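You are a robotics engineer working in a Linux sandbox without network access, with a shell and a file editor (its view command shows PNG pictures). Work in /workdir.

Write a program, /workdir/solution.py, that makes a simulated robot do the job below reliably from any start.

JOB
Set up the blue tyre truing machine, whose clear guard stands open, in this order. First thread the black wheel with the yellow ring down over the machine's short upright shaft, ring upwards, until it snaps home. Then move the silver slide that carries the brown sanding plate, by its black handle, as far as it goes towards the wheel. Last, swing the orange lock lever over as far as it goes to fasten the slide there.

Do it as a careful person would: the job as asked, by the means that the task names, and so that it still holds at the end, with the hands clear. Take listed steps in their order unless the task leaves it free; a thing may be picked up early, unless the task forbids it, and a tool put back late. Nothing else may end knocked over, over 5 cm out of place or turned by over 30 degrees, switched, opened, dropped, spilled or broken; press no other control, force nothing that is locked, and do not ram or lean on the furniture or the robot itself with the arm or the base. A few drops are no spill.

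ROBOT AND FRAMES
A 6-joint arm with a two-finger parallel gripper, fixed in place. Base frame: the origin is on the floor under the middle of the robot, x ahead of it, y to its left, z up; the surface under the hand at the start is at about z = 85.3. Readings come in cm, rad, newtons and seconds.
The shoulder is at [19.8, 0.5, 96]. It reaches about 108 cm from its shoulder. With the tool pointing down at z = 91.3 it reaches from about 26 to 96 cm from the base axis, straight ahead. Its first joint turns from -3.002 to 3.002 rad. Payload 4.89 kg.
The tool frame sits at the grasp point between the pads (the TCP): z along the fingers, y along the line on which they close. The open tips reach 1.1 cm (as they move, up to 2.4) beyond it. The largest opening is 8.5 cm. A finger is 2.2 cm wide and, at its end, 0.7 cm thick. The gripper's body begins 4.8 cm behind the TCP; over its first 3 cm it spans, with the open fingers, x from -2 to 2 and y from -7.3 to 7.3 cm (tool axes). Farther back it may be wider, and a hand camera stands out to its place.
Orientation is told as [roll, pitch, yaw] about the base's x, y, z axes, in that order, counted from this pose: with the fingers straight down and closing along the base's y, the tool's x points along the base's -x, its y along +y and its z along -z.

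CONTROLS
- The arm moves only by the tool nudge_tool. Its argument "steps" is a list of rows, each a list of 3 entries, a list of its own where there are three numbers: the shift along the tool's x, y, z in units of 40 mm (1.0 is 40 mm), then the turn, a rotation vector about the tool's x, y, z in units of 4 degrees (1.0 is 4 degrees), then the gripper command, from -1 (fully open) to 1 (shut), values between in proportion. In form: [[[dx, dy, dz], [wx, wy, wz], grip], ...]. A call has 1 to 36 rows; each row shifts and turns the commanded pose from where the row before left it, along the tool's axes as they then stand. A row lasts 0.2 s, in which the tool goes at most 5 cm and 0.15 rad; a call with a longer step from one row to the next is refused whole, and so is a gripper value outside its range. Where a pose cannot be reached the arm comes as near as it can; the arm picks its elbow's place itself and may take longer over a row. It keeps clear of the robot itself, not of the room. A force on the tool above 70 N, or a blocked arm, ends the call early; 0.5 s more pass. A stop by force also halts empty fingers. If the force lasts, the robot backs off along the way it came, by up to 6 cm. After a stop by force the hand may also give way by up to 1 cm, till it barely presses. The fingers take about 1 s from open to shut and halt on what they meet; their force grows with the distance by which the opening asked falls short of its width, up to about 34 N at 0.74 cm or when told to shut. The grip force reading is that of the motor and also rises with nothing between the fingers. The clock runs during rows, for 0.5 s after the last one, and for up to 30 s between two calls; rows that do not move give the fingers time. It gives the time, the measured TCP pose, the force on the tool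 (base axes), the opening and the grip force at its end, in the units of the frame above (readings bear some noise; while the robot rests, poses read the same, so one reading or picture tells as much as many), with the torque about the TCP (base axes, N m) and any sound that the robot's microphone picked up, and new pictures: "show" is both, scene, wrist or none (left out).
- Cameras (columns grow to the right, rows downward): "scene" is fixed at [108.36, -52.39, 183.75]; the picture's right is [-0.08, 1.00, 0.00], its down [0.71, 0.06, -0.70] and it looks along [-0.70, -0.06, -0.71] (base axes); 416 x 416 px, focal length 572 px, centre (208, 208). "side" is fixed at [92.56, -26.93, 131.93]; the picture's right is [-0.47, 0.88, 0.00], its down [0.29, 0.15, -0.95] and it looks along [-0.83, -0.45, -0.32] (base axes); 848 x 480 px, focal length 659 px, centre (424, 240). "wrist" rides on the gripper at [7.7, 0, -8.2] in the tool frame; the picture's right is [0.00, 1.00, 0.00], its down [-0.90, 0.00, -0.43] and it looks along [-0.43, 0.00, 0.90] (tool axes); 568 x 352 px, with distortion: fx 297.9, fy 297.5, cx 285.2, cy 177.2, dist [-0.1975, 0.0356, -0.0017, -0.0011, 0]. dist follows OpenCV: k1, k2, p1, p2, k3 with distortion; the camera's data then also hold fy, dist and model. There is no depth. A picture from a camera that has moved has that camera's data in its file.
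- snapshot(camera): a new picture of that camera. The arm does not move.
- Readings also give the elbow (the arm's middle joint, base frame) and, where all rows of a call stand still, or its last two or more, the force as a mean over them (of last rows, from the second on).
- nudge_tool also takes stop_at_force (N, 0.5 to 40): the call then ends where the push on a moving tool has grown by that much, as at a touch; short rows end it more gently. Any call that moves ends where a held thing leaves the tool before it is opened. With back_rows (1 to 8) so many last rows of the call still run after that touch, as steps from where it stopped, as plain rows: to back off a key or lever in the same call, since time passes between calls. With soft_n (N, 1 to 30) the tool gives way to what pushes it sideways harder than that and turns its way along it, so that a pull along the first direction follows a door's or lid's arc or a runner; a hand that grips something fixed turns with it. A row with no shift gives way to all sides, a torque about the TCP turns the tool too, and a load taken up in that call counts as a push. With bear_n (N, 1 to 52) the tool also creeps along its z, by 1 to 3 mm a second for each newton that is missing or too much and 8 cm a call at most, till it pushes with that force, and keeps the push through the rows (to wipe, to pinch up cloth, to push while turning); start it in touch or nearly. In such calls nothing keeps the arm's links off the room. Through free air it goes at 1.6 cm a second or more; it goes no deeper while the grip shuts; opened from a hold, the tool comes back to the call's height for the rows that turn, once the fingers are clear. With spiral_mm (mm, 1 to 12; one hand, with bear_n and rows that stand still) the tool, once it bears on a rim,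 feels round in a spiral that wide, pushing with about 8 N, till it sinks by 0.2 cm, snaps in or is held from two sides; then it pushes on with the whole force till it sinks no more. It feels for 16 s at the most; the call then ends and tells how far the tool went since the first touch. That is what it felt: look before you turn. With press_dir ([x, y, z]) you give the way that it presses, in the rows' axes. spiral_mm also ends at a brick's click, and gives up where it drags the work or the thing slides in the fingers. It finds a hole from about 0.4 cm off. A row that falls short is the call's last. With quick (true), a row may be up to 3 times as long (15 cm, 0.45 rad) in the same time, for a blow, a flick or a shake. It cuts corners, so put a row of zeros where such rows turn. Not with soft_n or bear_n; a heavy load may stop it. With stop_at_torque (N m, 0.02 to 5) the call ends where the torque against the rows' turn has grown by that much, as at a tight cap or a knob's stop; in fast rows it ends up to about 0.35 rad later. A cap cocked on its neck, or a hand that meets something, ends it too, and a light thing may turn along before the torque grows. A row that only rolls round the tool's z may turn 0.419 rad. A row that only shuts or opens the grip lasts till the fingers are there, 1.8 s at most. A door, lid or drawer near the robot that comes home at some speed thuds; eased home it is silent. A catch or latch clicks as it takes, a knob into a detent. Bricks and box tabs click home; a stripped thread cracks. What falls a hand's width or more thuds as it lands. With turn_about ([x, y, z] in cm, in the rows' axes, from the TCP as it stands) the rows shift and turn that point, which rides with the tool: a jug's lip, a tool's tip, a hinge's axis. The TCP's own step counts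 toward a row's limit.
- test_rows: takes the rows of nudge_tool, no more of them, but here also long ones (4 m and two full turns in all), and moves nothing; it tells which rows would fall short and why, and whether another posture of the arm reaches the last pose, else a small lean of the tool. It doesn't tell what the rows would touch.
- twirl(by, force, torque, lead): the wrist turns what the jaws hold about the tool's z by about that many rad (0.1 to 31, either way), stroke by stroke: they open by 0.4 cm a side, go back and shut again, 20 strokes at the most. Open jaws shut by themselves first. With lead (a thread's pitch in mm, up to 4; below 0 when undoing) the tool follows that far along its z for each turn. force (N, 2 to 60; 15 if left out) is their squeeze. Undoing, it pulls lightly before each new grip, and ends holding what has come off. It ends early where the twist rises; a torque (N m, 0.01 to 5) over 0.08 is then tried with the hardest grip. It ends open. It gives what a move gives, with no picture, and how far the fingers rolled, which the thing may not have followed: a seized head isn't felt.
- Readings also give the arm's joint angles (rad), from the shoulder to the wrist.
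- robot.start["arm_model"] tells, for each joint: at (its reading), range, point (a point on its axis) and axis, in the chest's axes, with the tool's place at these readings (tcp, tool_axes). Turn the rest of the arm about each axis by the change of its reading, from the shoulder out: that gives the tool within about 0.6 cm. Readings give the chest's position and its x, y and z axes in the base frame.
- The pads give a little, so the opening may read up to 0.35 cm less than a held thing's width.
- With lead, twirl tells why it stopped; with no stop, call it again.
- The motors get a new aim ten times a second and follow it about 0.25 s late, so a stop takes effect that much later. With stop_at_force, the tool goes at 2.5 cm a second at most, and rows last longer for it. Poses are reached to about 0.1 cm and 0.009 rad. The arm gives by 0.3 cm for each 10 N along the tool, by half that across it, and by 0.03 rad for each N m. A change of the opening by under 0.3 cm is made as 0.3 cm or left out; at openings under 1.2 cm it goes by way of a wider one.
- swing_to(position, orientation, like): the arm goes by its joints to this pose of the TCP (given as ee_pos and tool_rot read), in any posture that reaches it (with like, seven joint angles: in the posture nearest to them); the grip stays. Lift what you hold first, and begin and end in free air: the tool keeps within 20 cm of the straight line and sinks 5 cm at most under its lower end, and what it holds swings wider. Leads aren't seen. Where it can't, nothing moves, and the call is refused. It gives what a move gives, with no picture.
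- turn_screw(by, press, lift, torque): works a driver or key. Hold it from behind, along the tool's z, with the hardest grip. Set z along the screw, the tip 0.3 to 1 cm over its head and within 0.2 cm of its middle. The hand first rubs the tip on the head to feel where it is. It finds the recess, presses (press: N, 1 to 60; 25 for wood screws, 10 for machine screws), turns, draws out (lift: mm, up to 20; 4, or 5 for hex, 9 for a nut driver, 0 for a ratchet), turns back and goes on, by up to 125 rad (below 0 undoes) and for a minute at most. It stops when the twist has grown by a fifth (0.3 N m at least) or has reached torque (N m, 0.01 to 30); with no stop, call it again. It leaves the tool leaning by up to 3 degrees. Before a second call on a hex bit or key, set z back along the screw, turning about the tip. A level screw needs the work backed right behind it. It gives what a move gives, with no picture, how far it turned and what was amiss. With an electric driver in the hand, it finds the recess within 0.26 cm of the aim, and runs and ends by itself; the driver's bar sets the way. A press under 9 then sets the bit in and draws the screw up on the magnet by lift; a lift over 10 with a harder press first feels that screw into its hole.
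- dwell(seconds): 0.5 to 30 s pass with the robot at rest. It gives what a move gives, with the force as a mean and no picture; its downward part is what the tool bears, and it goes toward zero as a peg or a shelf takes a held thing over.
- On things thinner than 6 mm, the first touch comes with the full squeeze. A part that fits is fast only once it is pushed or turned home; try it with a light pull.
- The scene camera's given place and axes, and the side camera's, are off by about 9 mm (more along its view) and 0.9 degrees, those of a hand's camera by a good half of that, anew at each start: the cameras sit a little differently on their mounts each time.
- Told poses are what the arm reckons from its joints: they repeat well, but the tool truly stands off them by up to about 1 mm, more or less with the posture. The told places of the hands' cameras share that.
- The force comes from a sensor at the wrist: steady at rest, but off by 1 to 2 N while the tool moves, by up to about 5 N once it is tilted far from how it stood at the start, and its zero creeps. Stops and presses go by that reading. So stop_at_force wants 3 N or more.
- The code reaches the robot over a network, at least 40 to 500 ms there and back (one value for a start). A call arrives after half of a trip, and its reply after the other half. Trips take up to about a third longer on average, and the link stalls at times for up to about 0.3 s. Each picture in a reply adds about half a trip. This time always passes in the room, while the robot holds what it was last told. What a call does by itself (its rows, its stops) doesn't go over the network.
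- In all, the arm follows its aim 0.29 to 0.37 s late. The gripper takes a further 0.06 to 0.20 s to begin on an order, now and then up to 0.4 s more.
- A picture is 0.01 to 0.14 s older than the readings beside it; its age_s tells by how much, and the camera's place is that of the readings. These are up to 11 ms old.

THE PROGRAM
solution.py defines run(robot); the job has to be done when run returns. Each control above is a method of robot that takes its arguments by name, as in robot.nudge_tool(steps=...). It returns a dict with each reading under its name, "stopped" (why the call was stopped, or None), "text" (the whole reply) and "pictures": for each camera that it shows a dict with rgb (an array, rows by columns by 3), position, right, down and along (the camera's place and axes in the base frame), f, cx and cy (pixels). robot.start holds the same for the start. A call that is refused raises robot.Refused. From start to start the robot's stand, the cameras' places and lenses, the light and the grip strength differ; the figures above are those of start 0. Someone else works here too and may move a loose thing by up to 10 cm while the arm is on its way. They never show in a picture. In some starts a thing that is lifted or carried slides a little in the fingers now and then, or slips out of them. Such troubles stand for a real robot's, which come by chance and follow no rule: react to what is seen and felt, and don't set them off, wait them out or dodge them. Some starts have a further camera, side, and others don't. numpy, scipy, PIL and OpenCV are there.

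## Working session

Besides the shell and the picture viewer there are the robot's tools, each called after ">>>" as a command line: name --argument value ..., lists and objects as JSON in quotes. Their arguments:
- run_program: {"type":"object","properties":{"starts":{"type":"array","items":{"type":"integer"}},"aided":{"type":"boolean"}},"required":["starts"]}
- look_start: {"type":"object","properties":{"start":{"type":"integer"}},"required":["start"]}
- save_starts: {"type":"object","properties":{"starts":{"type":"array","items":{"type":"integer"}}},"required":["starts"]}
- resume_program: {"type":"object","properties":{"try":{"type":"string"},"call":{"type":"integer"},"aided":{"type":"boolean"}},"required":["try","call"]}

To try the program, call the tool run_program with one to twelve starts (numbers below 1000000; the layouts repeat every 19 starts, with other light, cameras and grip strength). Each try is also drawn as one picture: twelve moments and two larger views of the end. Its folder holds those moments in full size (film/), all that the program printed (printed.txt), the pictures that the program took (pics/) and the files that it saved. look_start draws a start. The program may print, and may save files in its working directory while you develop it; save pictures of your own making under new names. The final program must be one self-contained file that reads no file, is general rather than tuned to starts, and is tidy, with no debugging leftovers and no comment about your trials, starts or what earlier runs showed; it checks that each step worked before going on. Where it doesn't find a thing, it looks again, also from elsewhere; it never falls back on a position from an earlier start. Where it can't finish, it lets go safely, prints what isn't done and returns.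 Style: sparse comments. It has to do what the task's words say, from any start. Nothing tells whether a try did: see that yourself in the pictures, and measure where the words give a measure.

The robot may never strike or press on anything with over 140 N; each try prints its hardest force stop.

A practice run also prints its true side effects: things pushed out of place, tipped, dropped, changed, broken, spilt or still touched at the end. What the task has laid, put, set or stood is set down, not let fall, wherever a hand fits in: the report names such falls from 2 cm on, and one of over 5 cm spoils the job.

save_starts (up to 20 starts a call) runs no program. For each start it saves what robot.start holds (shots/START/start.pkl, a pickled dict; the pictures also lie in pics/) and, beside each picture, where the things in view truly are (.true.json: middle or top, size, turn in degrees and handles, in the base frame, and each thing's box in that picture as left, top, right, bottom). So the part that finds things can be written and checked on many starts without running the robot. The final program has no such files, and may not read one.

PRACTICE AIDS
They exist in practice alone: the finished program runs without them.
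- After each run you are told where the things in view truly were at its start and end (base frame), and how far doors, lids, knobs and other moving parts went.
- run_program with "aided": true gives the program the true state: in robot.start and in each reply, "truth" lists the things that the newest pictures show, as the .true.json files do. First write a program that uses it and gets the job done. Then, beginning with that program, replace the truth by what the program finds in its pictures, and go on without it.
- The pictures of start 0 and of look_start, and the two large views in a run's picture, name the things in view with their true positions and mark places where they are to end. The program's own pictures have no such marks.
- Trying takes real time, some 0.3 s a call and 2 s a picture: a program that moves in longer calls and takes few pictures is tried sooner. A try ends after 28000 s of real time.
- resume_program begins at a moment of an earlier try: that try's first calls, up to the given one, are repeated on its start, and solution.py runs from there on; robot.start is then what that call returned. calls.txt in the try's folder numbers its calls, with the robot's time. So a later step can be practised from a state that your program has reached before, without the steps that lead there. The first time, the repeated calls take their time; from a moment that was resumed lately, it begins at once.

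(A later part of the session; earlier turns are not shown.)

```bash
cd /workdir; python3 -c "
import json,pickle,numpy as np
names=set()
for s in range(19):
    T={}
    for c in ('scene','wrist','side'):
        for t in json.load(open(f'shots/{s}/pics/000_{c}.true.json'))['things']: T.setdefault(t['name'],t)
    names|=set(T)
    d=pickle.load(open(f'shots/{s}/start.pkl','rb'))
    print(s,T['tyre truer']['centre'],T['tyre truer']['yaw'],T['truer arbor']['centre'],d['joint angles'],d['pictures']['scene']['position'],d['pictures']['scene']['f'],d['pictures']['side']['position'],d['pictures']['wrist']['f'],[ (n,t['centre']) for n,t in T.items() if 'wheel' in n])
print(names)
"
python3 -c "
import pickle,cv2,numpy as np,json
ims=[]
for s,c in [(0,'side'),(1,'side'),(6,'scene'),(8,'scene'),(1,'wrist'),(16,'scene')]:
    d=pickle.load(open(f'shots/{s}/start.pkl','rb'))
    T={t['name']:t for t in json.load(open(f'shots/{s}/pics/000_{c}.true.json'))['things']}
    b=T['tyre truer']['box']; cx,cy=(b[0]+b[2])//2,(b[1]+b[3])//2-15
    im=cv2.getRectSubPix(d['pictures'][c]['rgb'][:,:,::-1].copy(),(180,150),(cx,cy))
    ims.append(cv2.resize(im,None,fx=3.5,fy=3.5,interpolation=cv2.INTER_CUBIC))
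cv2.imwrite('pics/z.png',np.vstack([np.hstack(ims[:3]),np.hstack(ims[3:])]))
"
```

```text
0 [24.7, -70.0, 90.9] 135.0 [26.5, -74.6, 93.8] [-1.532, 0.15, 0.0, 1.384, 1.534, 1.571, -1.532] [108.36 -52.39 183.75] 571.5 [ 92.56 -26.93 131.93] 297.9 []
1 [31.8, -70.0, 90.9] 135.0 [33.6, -74.6, 93.8] [-1.461, 0.134, 0.0, 1.463, 1.599, 1.571, -1.461] [ 95.55 -32.79 144.84] 506.0 [131.61 -94.39 146.51] 297.9 []
2 [28.3, -66.5, 90.9] 135.0 [30.1, -71.1, 93.8] [-1.665, -0.099, 0.0, 1.426, 1.328, 1.571, -1.665] [ 86.9  -67.26 157.51] 480.7 [ 62.9   10.02 127.82] 297.9 []
3 [24.7, -70.0, 90.9] 135.0 [26.5, -74.6, 93.8] [-1.525, -0.208, 0.0, 1.754, 1.55, 1.574, -1.529] [109.73 -55.93 182.46] 571.5 [ 80.23 -10.26 133.66] 297.9 []
4 [31.8, -70.0, 90.9] 135.0 [33.6, -74.6, 93.8] [-1.463, -0.244, 0.0, 1.726, 1.484, 1.571, -1.463] [ 90.95 -67.76 157.57] 519.5 [ 69.65   2.61 134.05] 297.9 []
5 [28.3, -66.5, 90.9] 135.0 [30.1, -71.1, 93.8] [-1.955, 0.136, 0.0, 1.391, 1.529, 1.571, -1.955] [118.13 -37.1  170.85] 571.5 [ 68.86  -1.7  138.64] 297.9 []
6 [24.7, -70.0, 90.9] 135.0 [26.5, -74.6, 93.8] [-1.752, -0.127, 0.0, 1.527, 1.4, 1.569, -1.752] [ 76.14 -50.3  165.62] 570.6 [ 63.96   4.53 127.41] 297.9 []
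7 [31.8, -70.0, 90.9] 135.0 [33.6, -74.6, 93.8] [-1.628, -0.038, 0.0, 1.63, 1.595, 1.573, -1.63] [ 85.76 -28.63 155.11] 470.8 [ 74.94  34.06 151.68] 297.9 []
8 [28.3, -66.5, 90.9] 135.0 [30.1, -71.1, 93.8] [-1.461, -0.016, 0.0, 1.531, 1.518, 1.569, -1.461] [ 43.99 -99.01 166.45] 571.5 [ 74.42  -0.62 137.3 ] 297.9 []Traceback (most recent call last):
  File "<string>", line 10, in <module>
    print(s,T['tyre truer']['centre'],T['tyre truer']['yaw'],T['truer arbor']['centre'],d['joint angles'],d['pictures']['scene']['position'],d['pictures']['scene']['f'],d['pictures']['side']['position'],d['pictures']['wrist']['f'],[ (n,t['centre']) for n,t in T.items() if 'wheel' in n])
            ~^^^^^^^^^^^^^^
KeyError: 'tyre truer'
```

View /workdir/pics/z.png

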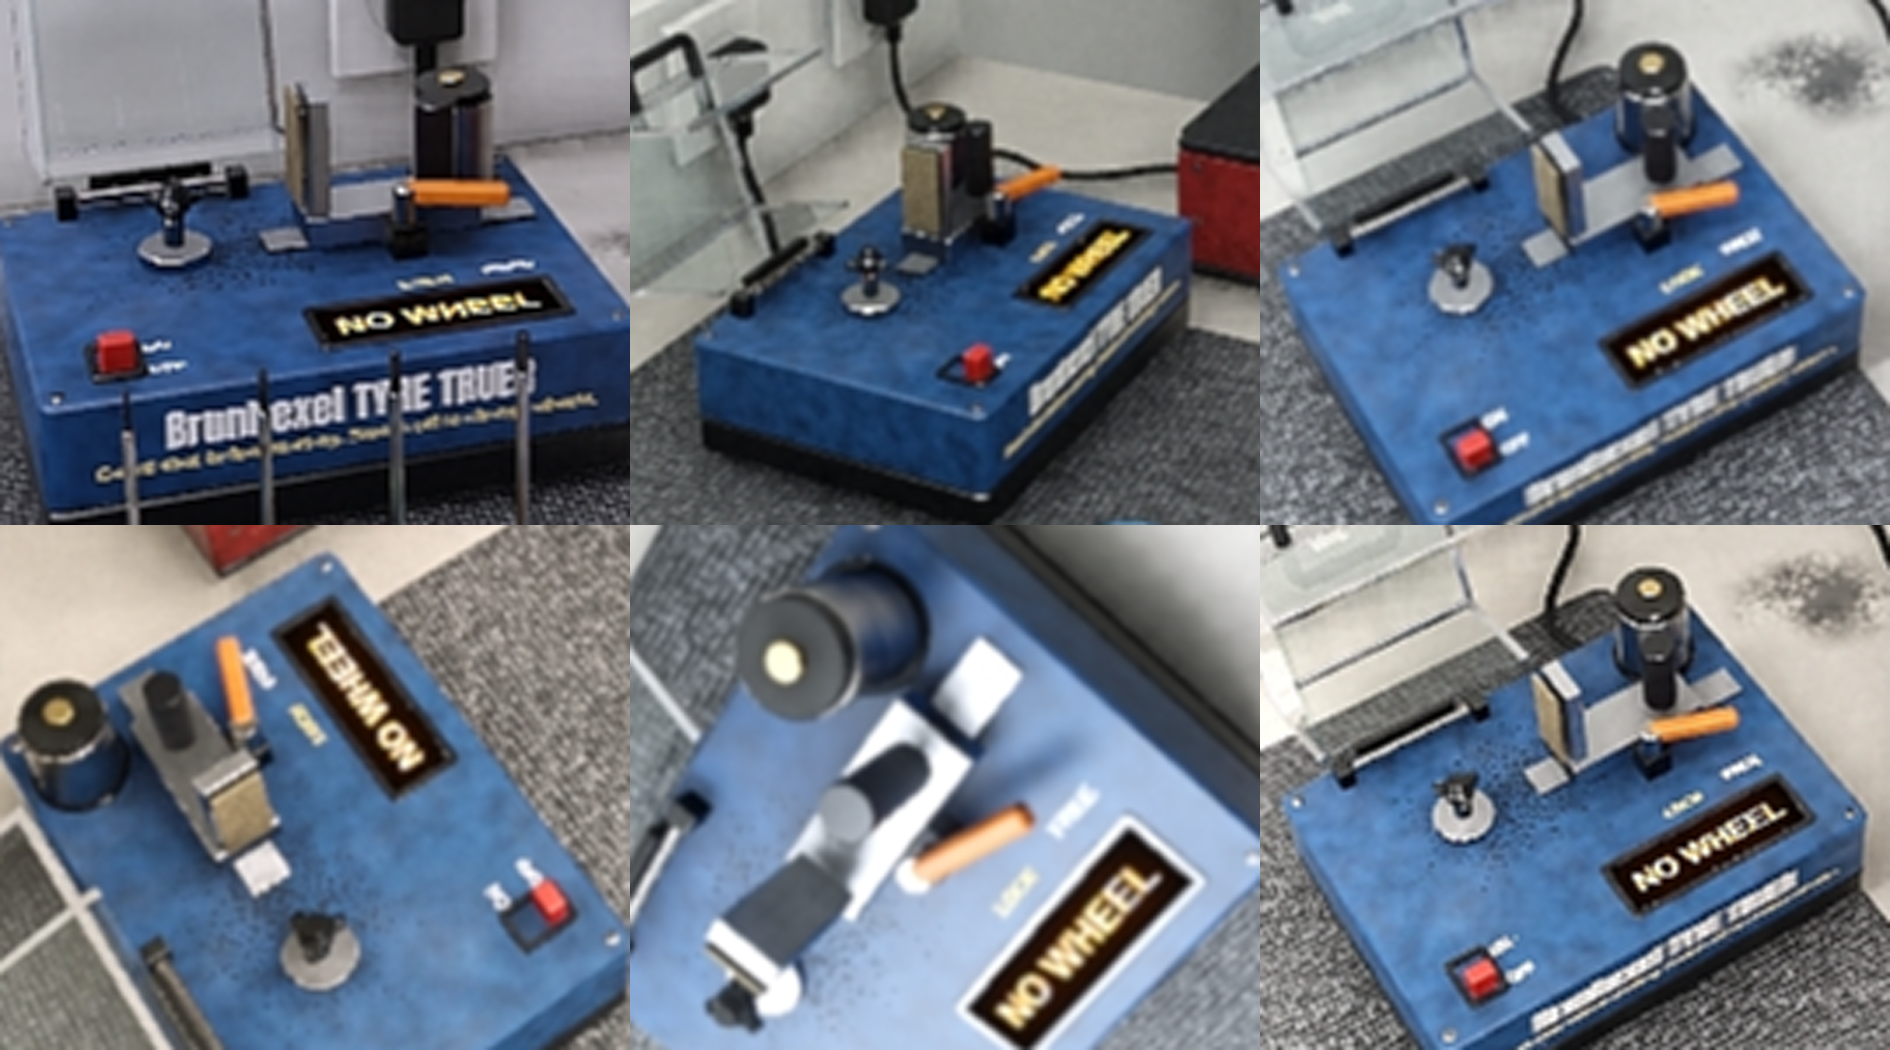

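```bash
cd /workdir; python3 -c "
import json,pickle,numpy as np
names=set()
for s in range(19):
    T={}
    for c in ('scene','wrist','side'):
        for t in json.load(open(f'shots/{s}/pics/000_{c}.true.json'))['things']: T.setdefault(t['name'],t)
    names|=set(T)
    d=pickle.load(open(f'shots/{s}/start.pkl','rb'))
    g=lambda n,k='centre':T.get(n,{}).get(k)
    print(s,g('tyre truer'),g('tyre truer','yaw'),g('driver stand'),d['joint angles'],d['pictures']['scene']['position'],d['pictures']['scene']['f'],d['pictures']['wrist']['f'],[ (n,t['centre'],t.get('size')) for n,t in T.items() if 'wheel' in n])
print(names)
"

```

```text
0 [24.7, -70.0, 90.9] 135.0 [46.3, -55.5, 87.6] [-1.532, 0.15, 0.0, 1.384, 1.534, 1.571, -1.532] [108.36 -52.39 183.75] 571.5 297.9 []
1 [31.8, -70.0, 90.9] 135.0 None [-1.461, 0.134, 0.0, 1.463, 1.599, 1.571, -1.461] [ 95.55 -32.79 144.84] 506.0 297.9 []
2 [28.3, -66.5, 90.9] 135.0 None [-1.665, -0.099, 0.0, 1.426, 1.328, 1.571, -1.665] [ 86.9  -67.26 157.51] 480.7 297.9 []
3 [24.7, -70.0, 90.9] 135.0 [46.3, -55.5, 87.6] [-1.525, -0.208, 0.0, 1.754, 1.55, 1.574, -1.529] [109.73 -55.93 182.46] 571.5 297.9 []
4 [31.8, -70.0, 90.9] 135.0 None [-1.463, -0.244, 0.0, 1.726, 1.484, 1.571, -1.463] [ 90.95 -67.76 157.57] 519.5 297.9 []
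5 [28.3, -66.5, 90.9] 135.0 None [-1.955, 0.136, 0.0, 1.391, 1.529, 1.571, -1.955] [118.13 -37.1  170.85] 571.5 297.9 []
6 [24.7, -70.0, 90.9] 135.0 None [-1.752, -0.127, 0.0, 1.527, 1.4, 1.569, -1.752] [ 76.14 -50.3  165.62] 570.6 297.9 []
7 [31.8, -70.0, 90.9] 135.0 None [-1.628, -0.038, 0.0, 1.63, 1.595, 1.573, -1.63] [ 85.76 -28.63 155.11] 470.8 297.9 []
8 [28.3, -66.5, 90.9] 135.0 [49.9, -52.0, 87.6] [-1.461, -0.016, 0.0, 1.531, 1.518, 1.569, -1.461] [ 43.99 -99.01 166.45] 571.5 297.9 []
9 None None [46.3, -55.5, 87.6] [-0.745, 0.093, 0.0, 1.382, 1.478, 1.573, -0.747] [ 94.84 -85.99 145.38] 414.1 297.9 []
10 [31.8, -70.0, 90.9] 135.0 [53.4, -55.5, 87.6] [-1.307, 0.049, 0.0, 1.419, 1.47, 1.571, -1.309] [ 96.36 -72.12 149.4 ] 524.7 297.9 []
11 [28.3, -66.5, 90.9] 135.0 None [-1.686, 0.045, 0.0, 1.449, 1.496, 1.569, -1.688] [ 86.77 -62.42 158.68] 517.5 297.9 []
12 [24.7, -70.0, 90.9] 135.0 None [-1.744, 0.105, 0.0, 1.489, 1.593, 1.571, -1.744] [ 73.92 -19.34 153.57] 454.8 297.9 []
13 None None None [-1.915, -0.079, 0.0, 1.599, 1.522, 1.573, -1.913] [  48.02 -102.6   168.52] 514.3 297.9 []
14 None None [49.9, -52.0, 87.6] [-0.836, 0.007, 0.0, 1.346, 1.354, 1.571, -0.834] [ 83.82 -67.74 163.67] 438.4 297.9 []
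15 None None [53.4, -55.5, 87.6] [-0.887, 0.066, 0.0, 1.452, 1.518, 1.571, -0.887] [ -0.56 -51.01 169.06] 488.0 297.9 []
16 [28.3, -66.5, 90.9] 135.0 None [-1.484, 0.072, 0.0, 1.401, 1.473, 1.571, -1.484] [ 78.39 -47.09 166.55] 571.5 297.9 []
17 None None None [1.648, -1.246, 0.0, 1.059, -0.188, 1.571, 1.648] [ 66.28   9.61 148.9 ] 410.8 297.9 []
18 None None [49.9, -52.0, 87.6] [-0.787, -0.007, 0.0, 1.574, 1.567, 1.571, -0.789] [121.46 -71.31 176.34] 571.5 297.9 []
{'driver stand', 'truer arbor', 'dusting brush', 'tyre warmer lid', 'parts tray', 'microfibre cloth', 'sponge', 'spur gear', 'tyre warmer plug', 'hex driver', 'truer feed slide', 'tyre truer cord', 'truer feed lock lever', 'warmer heat dial', 'tyre truer', 'tyre truer plug', 'truer power switch', 'tyre warmer cord', 'sprung abrasive plate', 'tyre warmer', 'truer guard'}
```

>>> look_start --start 17

```text
time_s: 0.0
ee_pos: [-4.45, -38.55, 123.85]
tool_rot: [-0.002, 0.0, 0.0]
contact_force: [0.0, 0.0, 0.0]
torque: [0.0, 0.0, 0.0]
gripper_width: 8.52
gripper_force: 0.0
joint angles: [1.648, -1.246, 0.0, 1.059, -0.188, 1.571, 1.648]
elbow: [8.41, -40.19, 109.5]
chest position: [0.0, -0.01, 96.01]
chest axes: [[1.0, 0.0, 0.0], [0.0, 1.0, 0.0], [0.0, 0.0, 1.0]]
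pictures: runs/002_start17/pics/000_scene.png, runs/002_start17/pics/000_wrist.png, runs/002_start17/pics/000_side.png
```

```bash
cd /workdir; python3 -c "
import pickle
d=pickle.load(open('shots/17/start.pkl','rb'));print(d['text']);print(d['arm_model'])"
```

```text
time_s: 0.0
ee_pos: [-4.45, -38.55, 123.85]
tool_rot: [-0.002, 0.0, 0.0]
contact_force: [0.0, 0.0, 0.0]
torque: [0.0, 0.0, 0.0]
gripper_width: 8.52
gripper_force: 0.0
joint angles: [1.648, -1.246, 0.0, 1.059, -0.188, 1.571, 1.648]
elbow: [8.41, -40.19, 109.5]
chest position: [0.0, -0.01, 96.01]
chest axes: [[1.0, 0.0, 0.0], [0.0, 1.0, 0.0], [0.0, 0.0, 1.0]]
{'at': [1.64742, -1.24651, 0.0, 1.05889, -0.18867, 1.57149, 1.64672], 'range': [[-2.96706, 2.96706], [-1.65806, 1.95477], [0.0, 0.0], [0.03491, 2.86234], [-1.15192, 4.76475], [-2.96706, 2.96706], [-3.05433, 3.05433]], 'point': [[6.0, 0.0, 0.0], [-7.76, -1.06, 0.0], [-7.76, -1.06, 0.0], [8.39, -40.22, 13.54], [8.95, -47.51, 52.05], [-3.71, -48.48, 52.05], [-4.47, -38.52, 42.04]], 'axis': [[0.0, 0.0, 1.0], [-0.9971, -0.0766, 0.0], [0.0, 0.0, 0.0], [-0.9971, -0.0766, 0.0], [0.9971, 0.0766, 0.0], [0.0766, -0.9971, 0.0011], [0.0008, -0.001, -1.0]], 'slides': [False, False, False, False, False, False, False], 'tcp': [-4.46, -38.54, 27.84], 'tool_axes': [[-1.0, -0.0007, -0.0008], [-0.0007, 1.0, -0.001], [0.0008, -0.001, -1.0]]}
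```

View /workdir/runs/002_start17/pics/000_side.png

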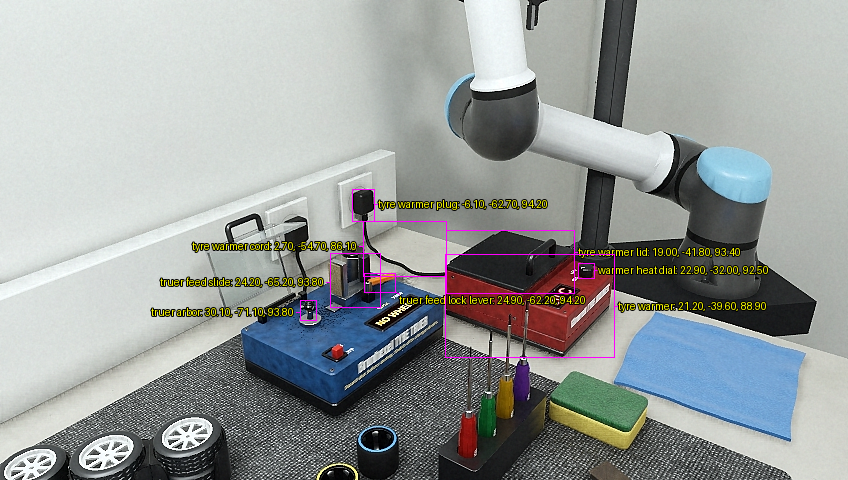

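View /workdir/runs/002_start17/pics/000_scene.png

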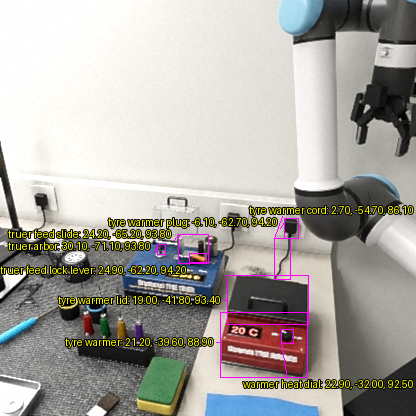

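```bash
mkdir -p /workdir/dev; cd /workdir; cat > dev/base.py <<'EOF'
import numpy as np, cv2, pickle
from scipy.spatial.transform import Rotation as Rot
R0 = np.diag([-1.0, 1.0, -1.0])
def rot_of(rpy): return Rot.from_euler('xyz', rpy).as_matrix() @ R0
def down(yaw): return rot_of([0, 0, yaw])
class Arm:
    def __init__(s, robot):
        s.r = robot; s.last = robot.start; s.grip = -1.0; s.n = 0
    @property
    def p(s): return np.array(s.last['ee_pos'], float)
    @property
    def R(s): return rot_of(s.last['tool_rot'])
    def rows(s, p1, R1, step=3.0, turn=0.13):
        p0, Ra = s.p, s.R
        w = Rot.from_matrix(Ra.T @ R1).as_rotvec()
        n = int(max(1, np.ceil(np.linalg.norm(p1 - p0) / step), np.ceil(np.linalg.norm(w) / turn)))
        out = []
        for i in range(n):
            Ri = Ra @ Rot.from_rotvec(w * i / n).as_matrix()
            out.append([(Ri.T @ (p1 - p0) / n / 4).tolist(), (np.degrees(w) / n / 4).tolist(), s.grip])
        return out
    def call(s, rows, **k):
        s.last = s.r.nudge_tool(steps=rows, **k)
        l = s.last
        print(l['time_s'], l['ee_pos'], l['tool_rot'], 'F', l['contact_force'], 'T', l['torque'], 'w', l['gripper_width'], l['gripper_force'], l['stopped'])
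        return l
    def go(s, p, R=None, step=3.0, hold=1, **k):
        R = s.R if R is None else R
        rows = s.rows(np.array(p, float), R, step) + [[[0,0,0],[0,0,0],s.grip]] * hold
        while len(rows) > 36:
            s.call(rows[:36]); rows = rows[36:]
        return s.call(rows, **k)
    def snap(s, cam='wrist', tag=None):
        r = s.r.snapshot(camera=cam)
        pickle.dump((r, s.last), open(f'v_{s.n:02d}_{tag or cam}.pkl', 'wb')); s.n += 1
        return r['pictures'][cam]
EOF
cat dev/base.py - > solution.py <<'EOF'
def run(robot):
    a = Arm(robot)
    U = np.array([1, -1, 0]) / 2**.5; V = np.array([1, 1, 0]) / 2**.5
    C = np.array([24.7, -70, 0])
    P = lambda u, v, z: C + u * U + v * V + [0, 0, z]
    R = down(np.radians(-135))
    for u, v, z in [(0, 3, 116), (0,0,108), (4.5,-2,106), (4.5,-2,101), (4.5,2,99),(8,-1,101), (-4,0,103), (-4,0,112), (20,12,112), (20,12,100)]:
        a.go(P(u, v, z), R, hold=2)
        r = a.snap()
        if z == 100 or z==116: print(a.last['text']); print(a.last.get('truth'))
    print(robot.snapshot(camera='side').keys())
EOF
```

```text
(no output)
```

>>> run_program --starts '[0]' --aided true

```text
start 0: the program ran to its end; ended at 24 s after 21 calls; force stops 0; side effects: truer feed was not taken as far as it goes; truer lock was not taken as far as it goes; picture: runs/003_start0/film.png
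truly, at the start (base frame, cm): truer arbor middle [26.5, -74.6, 93.8], turned to 0.0 degrees (shut 0.0, open 360.0); truer feed slide middle [20.7, -68.8, 93.8], slid to 0.0 (shut 0.0, open 2.6); truer feed lock lever middle [21.3, -65.7, 94.2], turned to 0.0 degrees (shut 0.0, open 70.0); tyre warmer lid middle [15.5, -45.3, 93.4], turned to -0.0 degrees (shut 0.0, open 105.0); sprung abrasive plate middle [23.1, -71.2, 95.8], slid to -0.0 (shut 0.0, open 0.3); warmer heat dial middle [19.4, -35.5, 92.5], turned to 0.0 degrees (shut 0.0, open 140.0); tyre warmer middle [17.7, -43.1, 88.9], turned 135.0 degrees; tyre truer middle [24.7, -70.0, 90.9], turned 135.0 degrees; truer power switch middle [34.6, -71.4, 92.4], slid to 0.0 (shut 0.0, open 1.0); truer guard middle [19.0, -81.7, 96.5], turned to 105.0 degrees (shut 0.0, open 105.0); hex driver middle [42.5, -51.7, 93.8], turned 135.0 degrees; hex driver middle [45.0, -54.2, 93.8], turned 135.0 degrees; tyre truer plug middle [1.7, -77.5, 94.2], turned 135.0 degrees; hex driver middle [47.6, -56.8, 93.8], turned 135.0 degrees; tyre warmer cord middle [-0.8, -58.3, 86.1]; driver stand middle [46.3, -55.5, 87.6], turned 135.0 degrees
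truly, at the end (base frame, cm): truer arbor middle [26.5, -74.6, 93.8], turned to 0.0 degrees (shut 0.0, open 360.0); truer feed slide middle [20.7, -68.8, 93.8], slid to 0.0 (shut 0.0, open 2.6); truer feed lock lever middle [21.3, -65.7, 94.2], turned to 0.0 degrees (shut 0.0, open 70.0); yellow-ringed rear wheel middle [50.9, -72.1, 87.1], turned 145.0 degrees; treaded touring wheel middle [45.0, -86.6, 89.8], turned -162.0 degrees; blue-ringed rear wheel middle [46.0, -67.9, 87.1], turned -175.0 degrees; truer power switch middle [34.6, -71.4, 92.4], slid to 0.0 (shut 0.0, open 1.0); treaded touring wheel middle [45.0, -86.6, 86.9], turned 175.0 degrees; triangular wishbone middle [58.1, -81.0, 85.6], turned 135.0 degrees; hex driver middle [50.1, -59.3, 93.8], turned 135.0 degrees; tyre caddy middle [45.8, -90.2, 87.7], turned 102.0 degrees; nut driver middle [58.6, -73.6, 86.2], turned -70.0 degrees; arched wishbone middle [57.1, -87.0, 85.6], turned 135.0 degrees; treaded touring wheel middle [46.6, -93.8, 89.8], turned 158.0 degrees; roll damper middle [52.0, -90.5, 86.1], turned 138.0 degrees; hex driver middle [47.6, -56.8, 93.8], turned 135.0 degrees
truly, parts that move: truer arbor turns from 0 (shut) to 360 (open) degrees: 0 at the start, 0 to 0 on the way, 0 at the end; truer feed slide slides from 0 (shut) to 26 (open) mm: 0 at the start, 0 to 0 on the way, 0 at the end; truer feed lock lever turns from 0 (shut) to 70 (open) degrees: 0 at the start, 0 to 0 on the way, 0 at the end; tyre warmer lid turns from 0 (shut) to 105 (open) degrees: -0 at the start, -0 to -0 on the way, -0 at the end; sprung abrasive plate slides from 0 (shut) to 3 (open) mm: -0 at the start, -0 to -0 on the way, -0 at the end; warmer heat dial turns from 0 (shut) to 140 (open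) degrees: 0 at the start, 0 to 0 on the way, 0 at the end; truer power switch slides from 0 (shut) to 10 (open) mm: 0 at the start, 0 to 0 on the way, 0 at the end; truer guard turns from 0 (shut) to 105 (open) degrees: 105 at the start, 105 to 105 on the way, 105 at the end
 [0.0, 0.0, 1.0]]
[{'name': 'truer arbor', 'centre': [26.5, -74.6, 93.8], 'moves': 'turns', 'axis': [0.0, 0.0, 1.0], 'pivot': [26.5, -74.6, 93.9], 'now': 0.0, 'shut_open': [0.0, 360.0]}, {'name': 'truer feed slide', 'centre': [20.7, -68.8, 93.8], 'handles': [[19.1, -67.2, 95.7]], 'moves': 'slides', 'axis': [0.71, -0.71, 0.0], 'now': 0.0, 'shut_open': [0.0, 2.6]}, {'name': 'truer feed lock lever', 'centre': [21.3, -65.7, 94.2], 'handles': [[20.7, -64.4, 94.3]], 'moves': 'turns', 'axis': [0.0, 0.0, -1.0], 'pivot': [21.9, -66.9, 93.2], 'now': 0.0, 'shut_open': [0.0, 70.0]}, {'name': 'yellow-ringed rear wheel', 'centre': [50.9, -72.1, 87.1], 'size': [4.3, 4.3, 3.6], 'yaw': 145.0, 'tilt': 0, 'foot_top_z': [85.3, 88.9]}, {'name': 'treaded touring wheel', 'centre': [45.0, -86.6, 89.8], 'size': [6.3, 6.3, 2.9], 'yaw': -162.0, 'tilt': 0, 'foot_top_z': [88.4, 91.3]}, {'name': 'blue-ringed rear wheel', 'centre': [46.0, -67.9, 87.1], 'size': [4.3, 4.3, 3.6], 'yaw': -175.0, 'tilt': 0, 'foot_top_z': [85.3, 88.9]}, {'name': 'truer power switch', 'centre': [34.6, -71.4, 92.4], 'handles': [[34.6, -71.4, 92.6]], 'moves': 'slides', 'axis': [-0.71, -0.71, 0.0], 'now': 0.0, 'shut_open': [0.0, 1.0]}, {'name': 'treaded touring wheel', 'centre': [45.0, -86.6, 86.9], 'size': [6.3, 6.3, 2.9], 'yaw': 175.0, 'tilt': 0, 'foot_top_z': [85.5, 88.4]}, {'name': 'triangular wishbone', 'centre': [58.1, -81.0, 85.6], 'size': [5.1, 5.1, 0.7], 'yaw': 135.0, 'tilt': 0, 'foot_top_z': [85.3, 86.0]}, {'name': 'hex driver', 'centre': [50.1,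 -59.3, 93.8], 'size': [1.8, 1.8, 16.2], 'yaw': 135.0, 'tilt': 0, 'foot_top_z': [85.7, 101.9]}, {'name': 'tyre caddy', 'centre': [45.8, -90.2, 87.7], 'size': [14.4, 7.1, 4.7], 'yaw': 102.0, 'tilt': 0, 'foot_top_z': [85.3, 90.0]}, {'name': 'nut driver', 'centre': [58.6, -73.6, 86.2], 'size': [1.8, 1.8, 16.2], 'yaw': -70.0, 'tilt': 90, 'foot_top_z': [85.1, 87.3]}, {'name': 'arched wishbone', 'centre': [57.1, -87.0, 85.6], 'size': [5.0, 5.9, 0.7], 'yaw': 135.0, 'tilt': 0, 'foot_top_z': [85.3, 86.0]}, {'name': 'treaded touring wheel', 'centre': [46.6, -93.8, 89.8], 'size': [6.3, 6.3, 2.9], 'yaw': 158.0, 'tilt': 0, 'foot_top_z': [88.4, 91.3]}, {'name': 'roll damper', 'centre': [52.0, -90.5, 86.1], 'size': [3.4, 1.6, 1.6], 'yaw': 138.0, 'tilt': 0, 'foot_top_z': [85.3, 86.9]}, {'name': 'hex driver', 'centre': [47.6, -56.8, 93.8], 'size': [1.8, 1.8, 16.2], 'yaw': 135.0, 'tilt': 0, 'foot_top_z': [85.7, 101.9]}]
dict_keys(['stopped', 'text', 'taken', 'truth', 'pictures'])
```

```bash
cd /workdir; ls runs/003_start0 runs/003_start0/*/; cut -c1-220 runs/003_start0/printed.txt | head -50; cat > dev/mont.py <<'EOF'
import sys,cv2,numpy as np
def mont(ims,n,out,s=1):
    ims=[cv2.imread(i) if isinstance(i,str) else i for i in ims]
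    if s!=1: ims=[cv2.resize(i,None,fx=s,fy=s,interpolation=cv2.INTER_CUBIC if s>1 else cv2.INTER_AREA) for i in ims]
    H=max(i.shape[0] for i in ims);W=max(i.shape[1] for i in ims)
    r=(len(ims)+n-1)//n
    M=np.zeros((H*r,W*n,3),np.uint8)
    for i,im in enumerate(ims): M[i//n*H:i//n*H+im.shape[0],i%n*W:i%n*W+im.shape[1]]=im
    cv2.imwrite(out,M)
if __name__=='__main__': mont(sys.argv[3:],int(sys.argv[1]),'/workdir/pics/z.png',float(sys.argv[2]))
EOF
python3 dev/mont.py 3 1 $(ls runs/003_start0/pics/*wrist.png | tail -9)
```

```text
runs/003_start0:
calls.txt
film
film.png
pics
printed.txt
solution.py
v_00_wrist.pkl
v_01_wrist.pkl
v_02_wrist.pkl
v_03_wrist.pkl
v_04_wrist.pkl
v_05_wrist.pkl
v_06_wrist.pkl
v_07_wrist.pkl
v_08_wrist.pkl
v_09_wrist.pkl

runs/003_start0/film/:
00_0s.png
01_0s.png
02_5s.png
03_5s.png
04_10s.png
05_10s.png
06_16s.png
07_16s.png
08_23s.png
09_23s.png
10_24s.png
11_24s.png

runs/003_start0/pics/:
000_scene.json
000_scene.png
000_side.json
000_side.png
000_wrist.json
000_wrist.png
002_wrist.json
002_wrist.png
005_wrist.json
005_wrist.png
007_wrist.json
007_wrist.png
010_wrist.json
010_wrist.png
012_wrist.json
012_wrist.png
014_wrist.json
014_wrist.png
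017_wrist.json
017_wrist.png
019_wrist.json
019_wrist.png
021_wrist.json
021_wrist.png
024_wrist.json
024_wrist.png
025_side.json
025_side.png
5.0 [26.88, -67.9, 115.99] [-0.002, 0.0, -2.356] F [-0.3, 0.5, 0.0] T [-0.04, -0.01, 0.0] w 8.51 0.1 None
time_s: 5.0
ee_pos: [26.88, -67.9, 115.99]
tool_rot: [-0.002, 0.0, -2.356]
contact_force: [-0.3, 0.5, 0.0]
mean force: [-0.1, 0.45, -0.02]
torque: [-0.04, -0.01, 0.0]
gripper_width: 8.51
gripper_force: 0.1
joint angles: [-1.463, 0.525, 0.0, 0.853, 1.377, 1.573, 0.894]
elbow: [9.0, -21.1, 132.8]
joints allow a turn about the tool's z of: [2.094, -3.84]
chest position: [0.0, -0.0, 95.99]
chest axes: [[1.0, 0.0, 0.0], [0.0, 1.0, 0.0], [0.0, 0.0, 1.0]]
[{'name': 'truer arbor', 'centre': [26.5, -74.6, 93.8], 'moves': 'turns', 'axis': [0.0, 0.0, 1.0], 'pivot': [26.5, -74.6, 93.9], 'now': 0.0, 'shut_open': [0.0, 360.0]}, {'name': 'truer feed slide', 'centre': [20.7, -68.8
6.9 [24.65, -69.99, 108.05] [-0.002, 0.0, -2.355] F [-0.4, 0.1, 0.7] T [0.01, -0.06, 0.02] w 8.51 0.1 None
8.6 [26.44, -74.62, 106.04] [0.005, 0.002, -2.354] F [-0.1, 0.4, -0.1] T [-0.04, -0.01, -0.01] w 8.51 0.1 None
10.4 [26.51, -74.62, 100.98] [0.0, -0.002, -2.362] F [-0.4, 0.2, 0.0] T [-0.03, -0.06, 0.0] w 8.51 0.1 None
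12.2 [29.28, -71.8, 98.99] [0.002, -0.001, -2.353] F [-0.3, -0.3, 0.2] T [0.06, -0.06, 0.01] w 8.51 0.0 None
13.9 [29.65, -76.31, 100.99] [0.0, 0.0, -2.353] F [-0.3, 0.9, -0.4] T [-0.1, -0.04, -0.02] w 8.51 0.1 None
16.3 [21.97, -67.19, 103.04] [0.0, -0.002, -2.361] F [0.0, -0.5, -0.4] T [0.1, -0.01, 0.0] w 8.51 0.1 None
18.2 [21.81, -67.15, 112.0] [-0.004, 0.002, -2.353] F [-0.1, 0.3, -0.7] T [0.0, -0.02, 0.0] w 8.51 0.0 None
20.8 [42.22, -73.96, 111.95] [0.007, 0.0, -2.361] F [-0.2, 0.3, -0.6] T [-0.04, -0.03, 0.01] w 8.51 0.0 None
23.2 [47.29, -75.63, 100.02] [0.0, 0.003, -2.354] F [-0.4, 0.4, 0.1] T [-0.05, -0.05, 0.02] w 8.51 0.0 None
time_s: 23.2
ee_pos: [47.29, -75.63, 100.02]
tool_rot: [0.0, 0.003, -2.354]
contact_force: [-0.4, 0.4, 0.1]
mean force: [-0.1, 0.04, -0.31]
torque: [-0.05, -0.05, 0.02]
gripper_width: 8.51
gripper_force: 0.0
joint angles: [-1.229, 1.033, 0.0, 0.372, 1.403, 1.567, 1.126]
elbow: [18.9, -34.09, 117.81]
joints allow a turn about the tool's z of: [1.92, -4.189]
chest position: [0.0, -0.0, 95.99]
chest axes: [[1.0, 0.0, 0.0], [0.0, 1.0, 0.0], [0.0, 0.0, 1.0]]
[{'name': 'truer arbor', 'centre': [26.5, -74.6, 93.8], 'moves': 'turns', 'axis': [0.0, 0.0, 1.0], 'pivot': [26.5, -74.6, 93.9], 'now': 0.0, 'shut_open': [0.0, 360.0]}, {'name': 'truer feed slide', 'centre': [20.7, -68.8
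dict_keys(['stopped', 'text', 'taken', 'truth', 'pictures'])
```

View /workdir/pics/z.png

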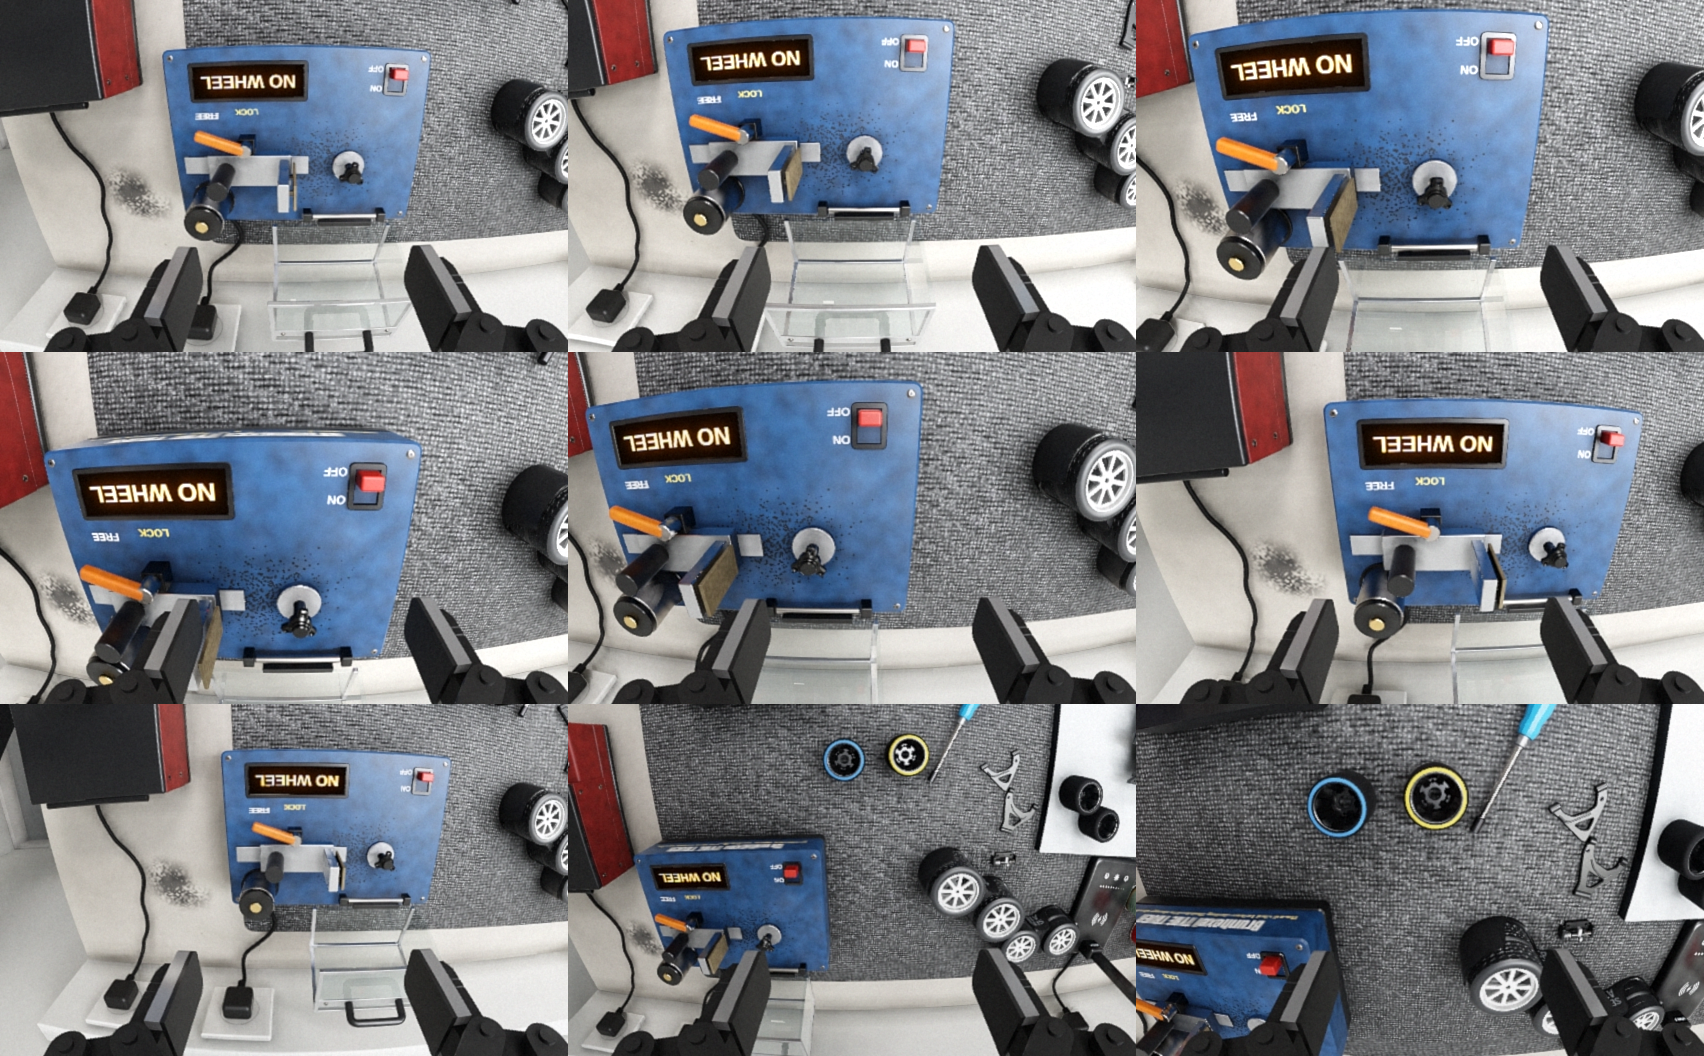

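```bash
cd /workdir; python3 -c "
import sys;sys.path.insert(0,'dev')
from mont import *
def c(f,x,y,s=90): return cv2.getRectSubPix(cv2.imread('runs/003_start0/pics/'+f+'_wrist.png'),(s,s),(x,y))
mont([c('010',299,185),c('012',299,260),c('014',245,205),c('017',413,197),c('024',300,92),c('024',205,100),c('021',340,50),c('007',297,155)],4,'pics/z.png',5)
"
```

```text
(no output)
```

View /workdir/pics/z.png

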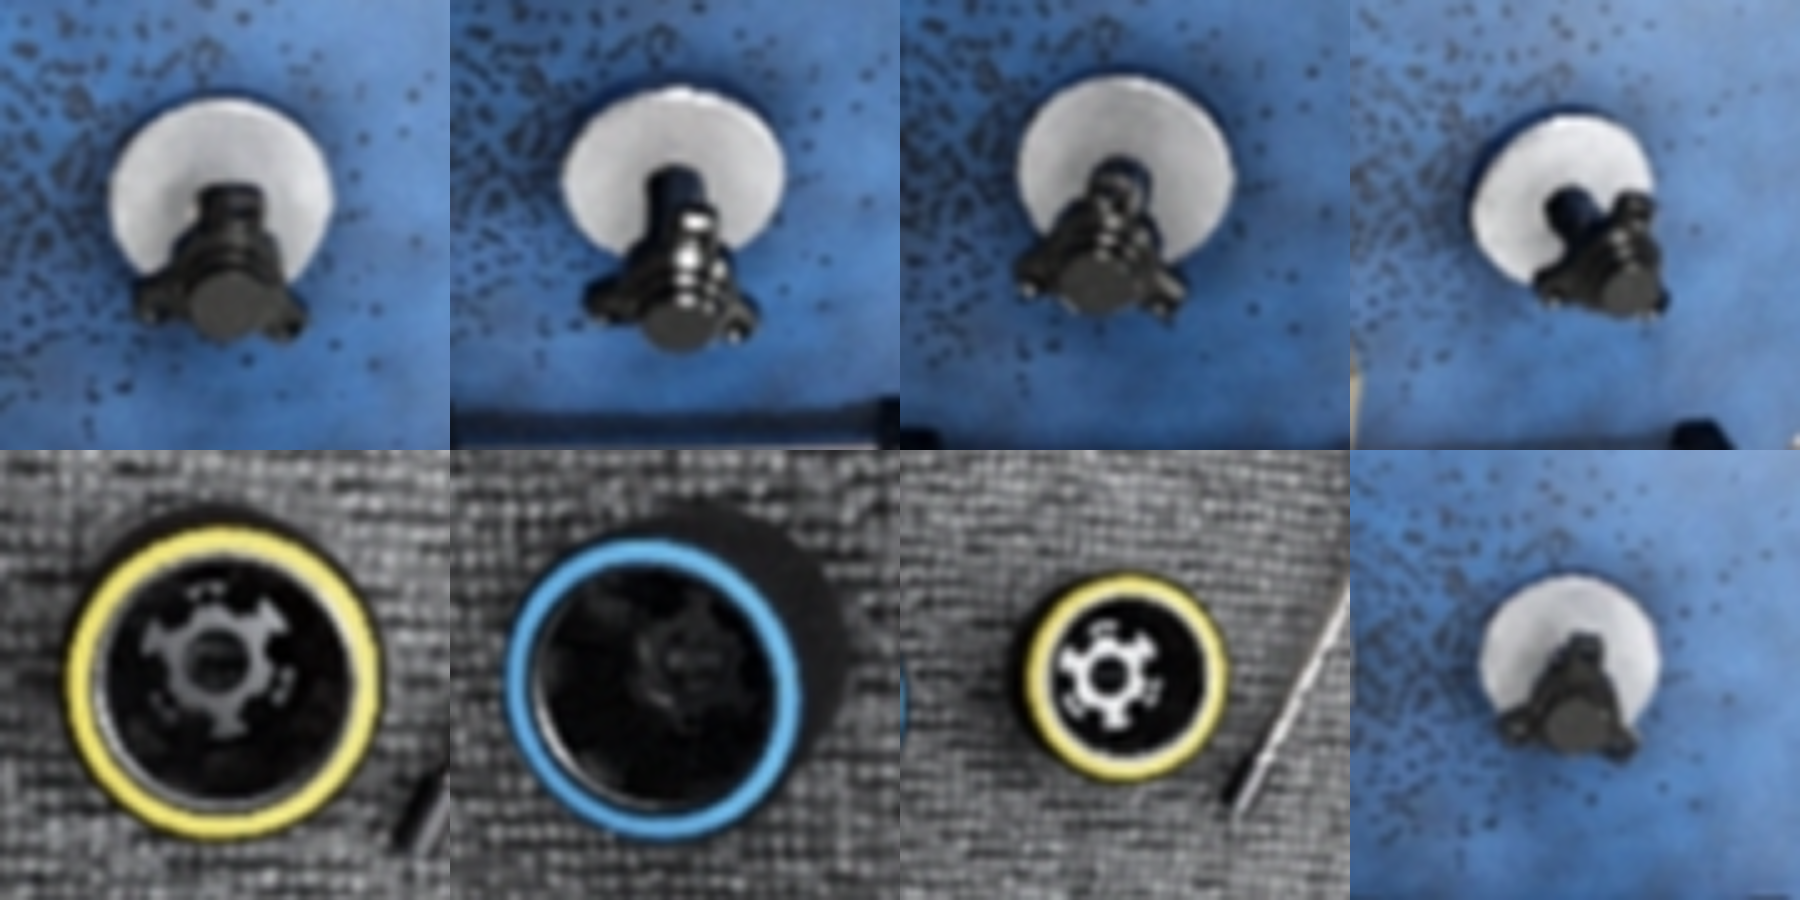

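```bash
cd /workdir; cat > dev/geo.py <<'EOF'
import numpy as np, cv2, pickle, glob
from scipy.spatial.transform import Rotation as Rot
from scipy.optimize import least_squares
class Cam:
    def __init__(s,pic,he=np.zeros(6)):
        s.rgb=pic['rgb']; s.pic=pic
        A=np.array([pic['right'],pic['down'],pic['along']]).T
        u,_,vt=np.linalg.svd(A); s.R0=u@vt; s.p0=np.array(pic['position'],float)
        s.K=np.array([[pic['f'],0,pic['cx']],[0,pic.get('fy',pic['f']),pic['cy']],[0,0,1.]]); s.D=np.array(pic.get('dist',np.zeros(5)),float)
        s.set(he)
    def set(s,he):
        s.R=s.R0@Rot.from_rotvec(he[3:]).as_matrix(); s.p=s.p0+s.R0@he[:3]; return s
    def proj(s,P):
        q=(np.asarray(P,float)-s.p)@s.R; x=q[...,0]/q[...,2]; y=q[...,1]/q[...,2]; r=x*x+y*y
        k1,k2,p1,p2,k3=s.D; d=1+k1*r+k2*r*r+k3*r**3
        return np.stack([s.K[0,0]*(x*d+2*p1*x*y+p2*(r+2*x*x))+s.K[0,2], s.K[1,1]*(y*d+p1*(r+2*y*y)+2*p2*x*y)+s.K[1,2]],-1)
    def norm(s,px):
        n=cv2.undistortPointsIter(np.asarray(px,float).reshape(-1,1,2),s.K,s.D,None,None,(3,50,1e-9)).reshape(-1,2)
        return np.c_[n,np.ones(len(n))]
    def rays(s,px):
        d=s.norm(px)@s.R.T; return d/np.linalg.norm(d,axis=1)[:,None]
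def tri(cams,pxs):
    A=np.zeros((3,3));b=np.zeros(3)
    for c,p in zip(cams,pxs):
        d=c.rays(p)[0];M=np.eye(3)-np.outer(d,d);A+=M;b+=M@c.p
    return np.linalg.solve(A,b)
def load(run): return [Cam(pickle.load(open(f,'rb'))[0]['pictures']['wrist']) for f in sorted(glob.glob(run+'/v_*.pkl'))]
U=np.array([1,-1,0])/2**.5;V=np.array([1,1,0])/2**.5
def matches(cams):
    sift=cv2.SIFT_create(1500);F=[sift.detectAndCompute(cv2.cvtColor(c.rgb,cv2.COLOR_RGB2GRAY),None) for c in cams]
    M=[]
    for i in range(len(cams)):
        for j in range(i):
            m=[a for a,b in cv2.BFMatcher().knnMatch(F[i][1],F[j][1],k=2) if a.distance<.7*b.distance]
            a=np.array([F[i][0][k.queryIdx].pt for k in m]).reshape(-1,2);b=np.array([F[j][0][k.trainIdx].pt for k in m]).reshape(-1,2)
            ok=np.linalg.norm(a-b,axis=1)>4
            if ok.sum()>5: M.append((i,j,a[ok],b[ok],cams[i].norm(a[ok]),cams[j].norm(b[ok])))
    return M
def epi(cams,M):
    out=[]
    for i,j,_,_,a,b in M:
        da=a@cams[i].R.T;db=b@cams[j].R.T;t=cams[i].p-cams[j].p
        na=np.cross(t,db);nb=np.cross(t,da)
        e=(na*da).sum(1); out.append(298*e/np.sqrt(((na@cams[i].R)[:,:2]**2).sum(1)+((nb@cams[j].R)[:,:2]**2).sum(1)))
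    return np.concatenate(out)
EOF
cat > dev/m1.py <<'EOF'
from geo import *
from mont import mont
cams=load('../runs/003_start0');M=matches(cams)
def f(x):
    for c in cams:c.set(np.r_[0,0,0,x])
    return epi(cams,M)
print(np.median(abs(f(np.zeros(3)))))
r=least_squares(f,np.zeros(3),loss='cauchy',f_scale=.4);e=f(r.x);print(r.x,np.degrees(r.x),np.median(abs(e)),len(e))
P=[]
for i,j,a,b,_,_ in M:
    if np.linalg.norm(cams[i].p-cams[j].p)<5: continue
    for p,q in zip(a,b):
        X=tri([cams[i],cams[j]],[p,q])
        if np.linalg.norm(cams[i].proj(X)-p)<.5:P.append(X)
P=np.array(P);h,b=np.histogram(P[:,2],np.arange(83,99,.1))
print([(round(x,1),int(n)) for x,n in zip(b,h) if n>12])
np.save('he003.npy',r.x)
EOF
cd dev; python3 m1.py
```

```text
0.5098934598713585
[ 0.00621756 -0.01065767  0.00220369] [ 0.35624018 -0.61063966  0.12626233] 0.2428619689477526 4927
[(np.float64(84.7), 17), (np.float64(84.8), 38), (np.float64(84.9), 74), (np.float64(85.0), 125), (np.float64(85.1), 189), (np.float64(85.2), 180), (np.float64(85.3), 316), (np.float64(85.4), 136), (np.float64(85.5), 55), (np.float64(85.6), 31), (np.float64(85.7), 25), (np.float64(85.8), 16), (np.float64(90.5), 23), (np.float64(90.6), 20), (np.float64(90.7), 16), (np.float64(90.8), 19), (np.float64(90.9), 25), (np.float64(91.0), 23), (np.float64(91.1), 17), (np.float64(91.2), 14), (np.float64(91.3), 21), (np.float64(91.4), 33), (np.float64(91.5), 35), (np.float64(91.6), 116), (np.float64(91.7), 432), (np.float64(91.8), 244), (np.float64(91.9), 78), (np.float64(92.0), 57), (np.float64(92.1), 34), (np.float64(92.2), 25), (np.float64(92.5), 14), (np.float64(92.6), 21), (np.float64(92.8), 21)]
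```

```bash
cd /workdir/dev; cat > m2.py <<'EOF'
from geo import *
from mont import mont
cams=load('../runs/003_start0');he=np.r_[0,0,0,np.load('he003.npy')]
for c in cams:c.set(he)
C=np.array([24.7,-70,0])
def rect(c,z,u0=-12,u1=12,v0=-9,v1=9,s=40):
    u,v=np.meshgrid(u0+(np.arange((u1-u0)*s))/s,v1-(np.arange((v1-v0)*s))/s)
    px=c.proj(C+u[...,None]*U+v[...,None]*V+[0,0,z]).astype('f4')
    im=cv2.remap(c.rgb[:,:,::-1],px[...,0],px[...,1],cv2.INTER_CUBIC)
    for a in range(u0,u1,1):
        cv2.line(im,((a-u0)*s,0),((a-u0)*s,8),(0,255,0));
        if a%2==0:cv2.putText(im,str(a),((a-u0)*s-5,22),0,.45,(0,255,0))
    for b in range(v0,v1,1):
        cv2.line(im,(0,(v1-b)*s),(8,(v1-b)*s),(0,255,0))
        if b%2==0:cv2.putText(im,str(b),(10,(v1-b)*s+4),0,.45,(0,255,0))
    return im
if __name__=='__main__':
    mont([rect(cams[i],91.75) for i in (1,3,6,7)],2,'../pics/z.png')
EOF
python3 m2.py
```

```text
(no output)
```

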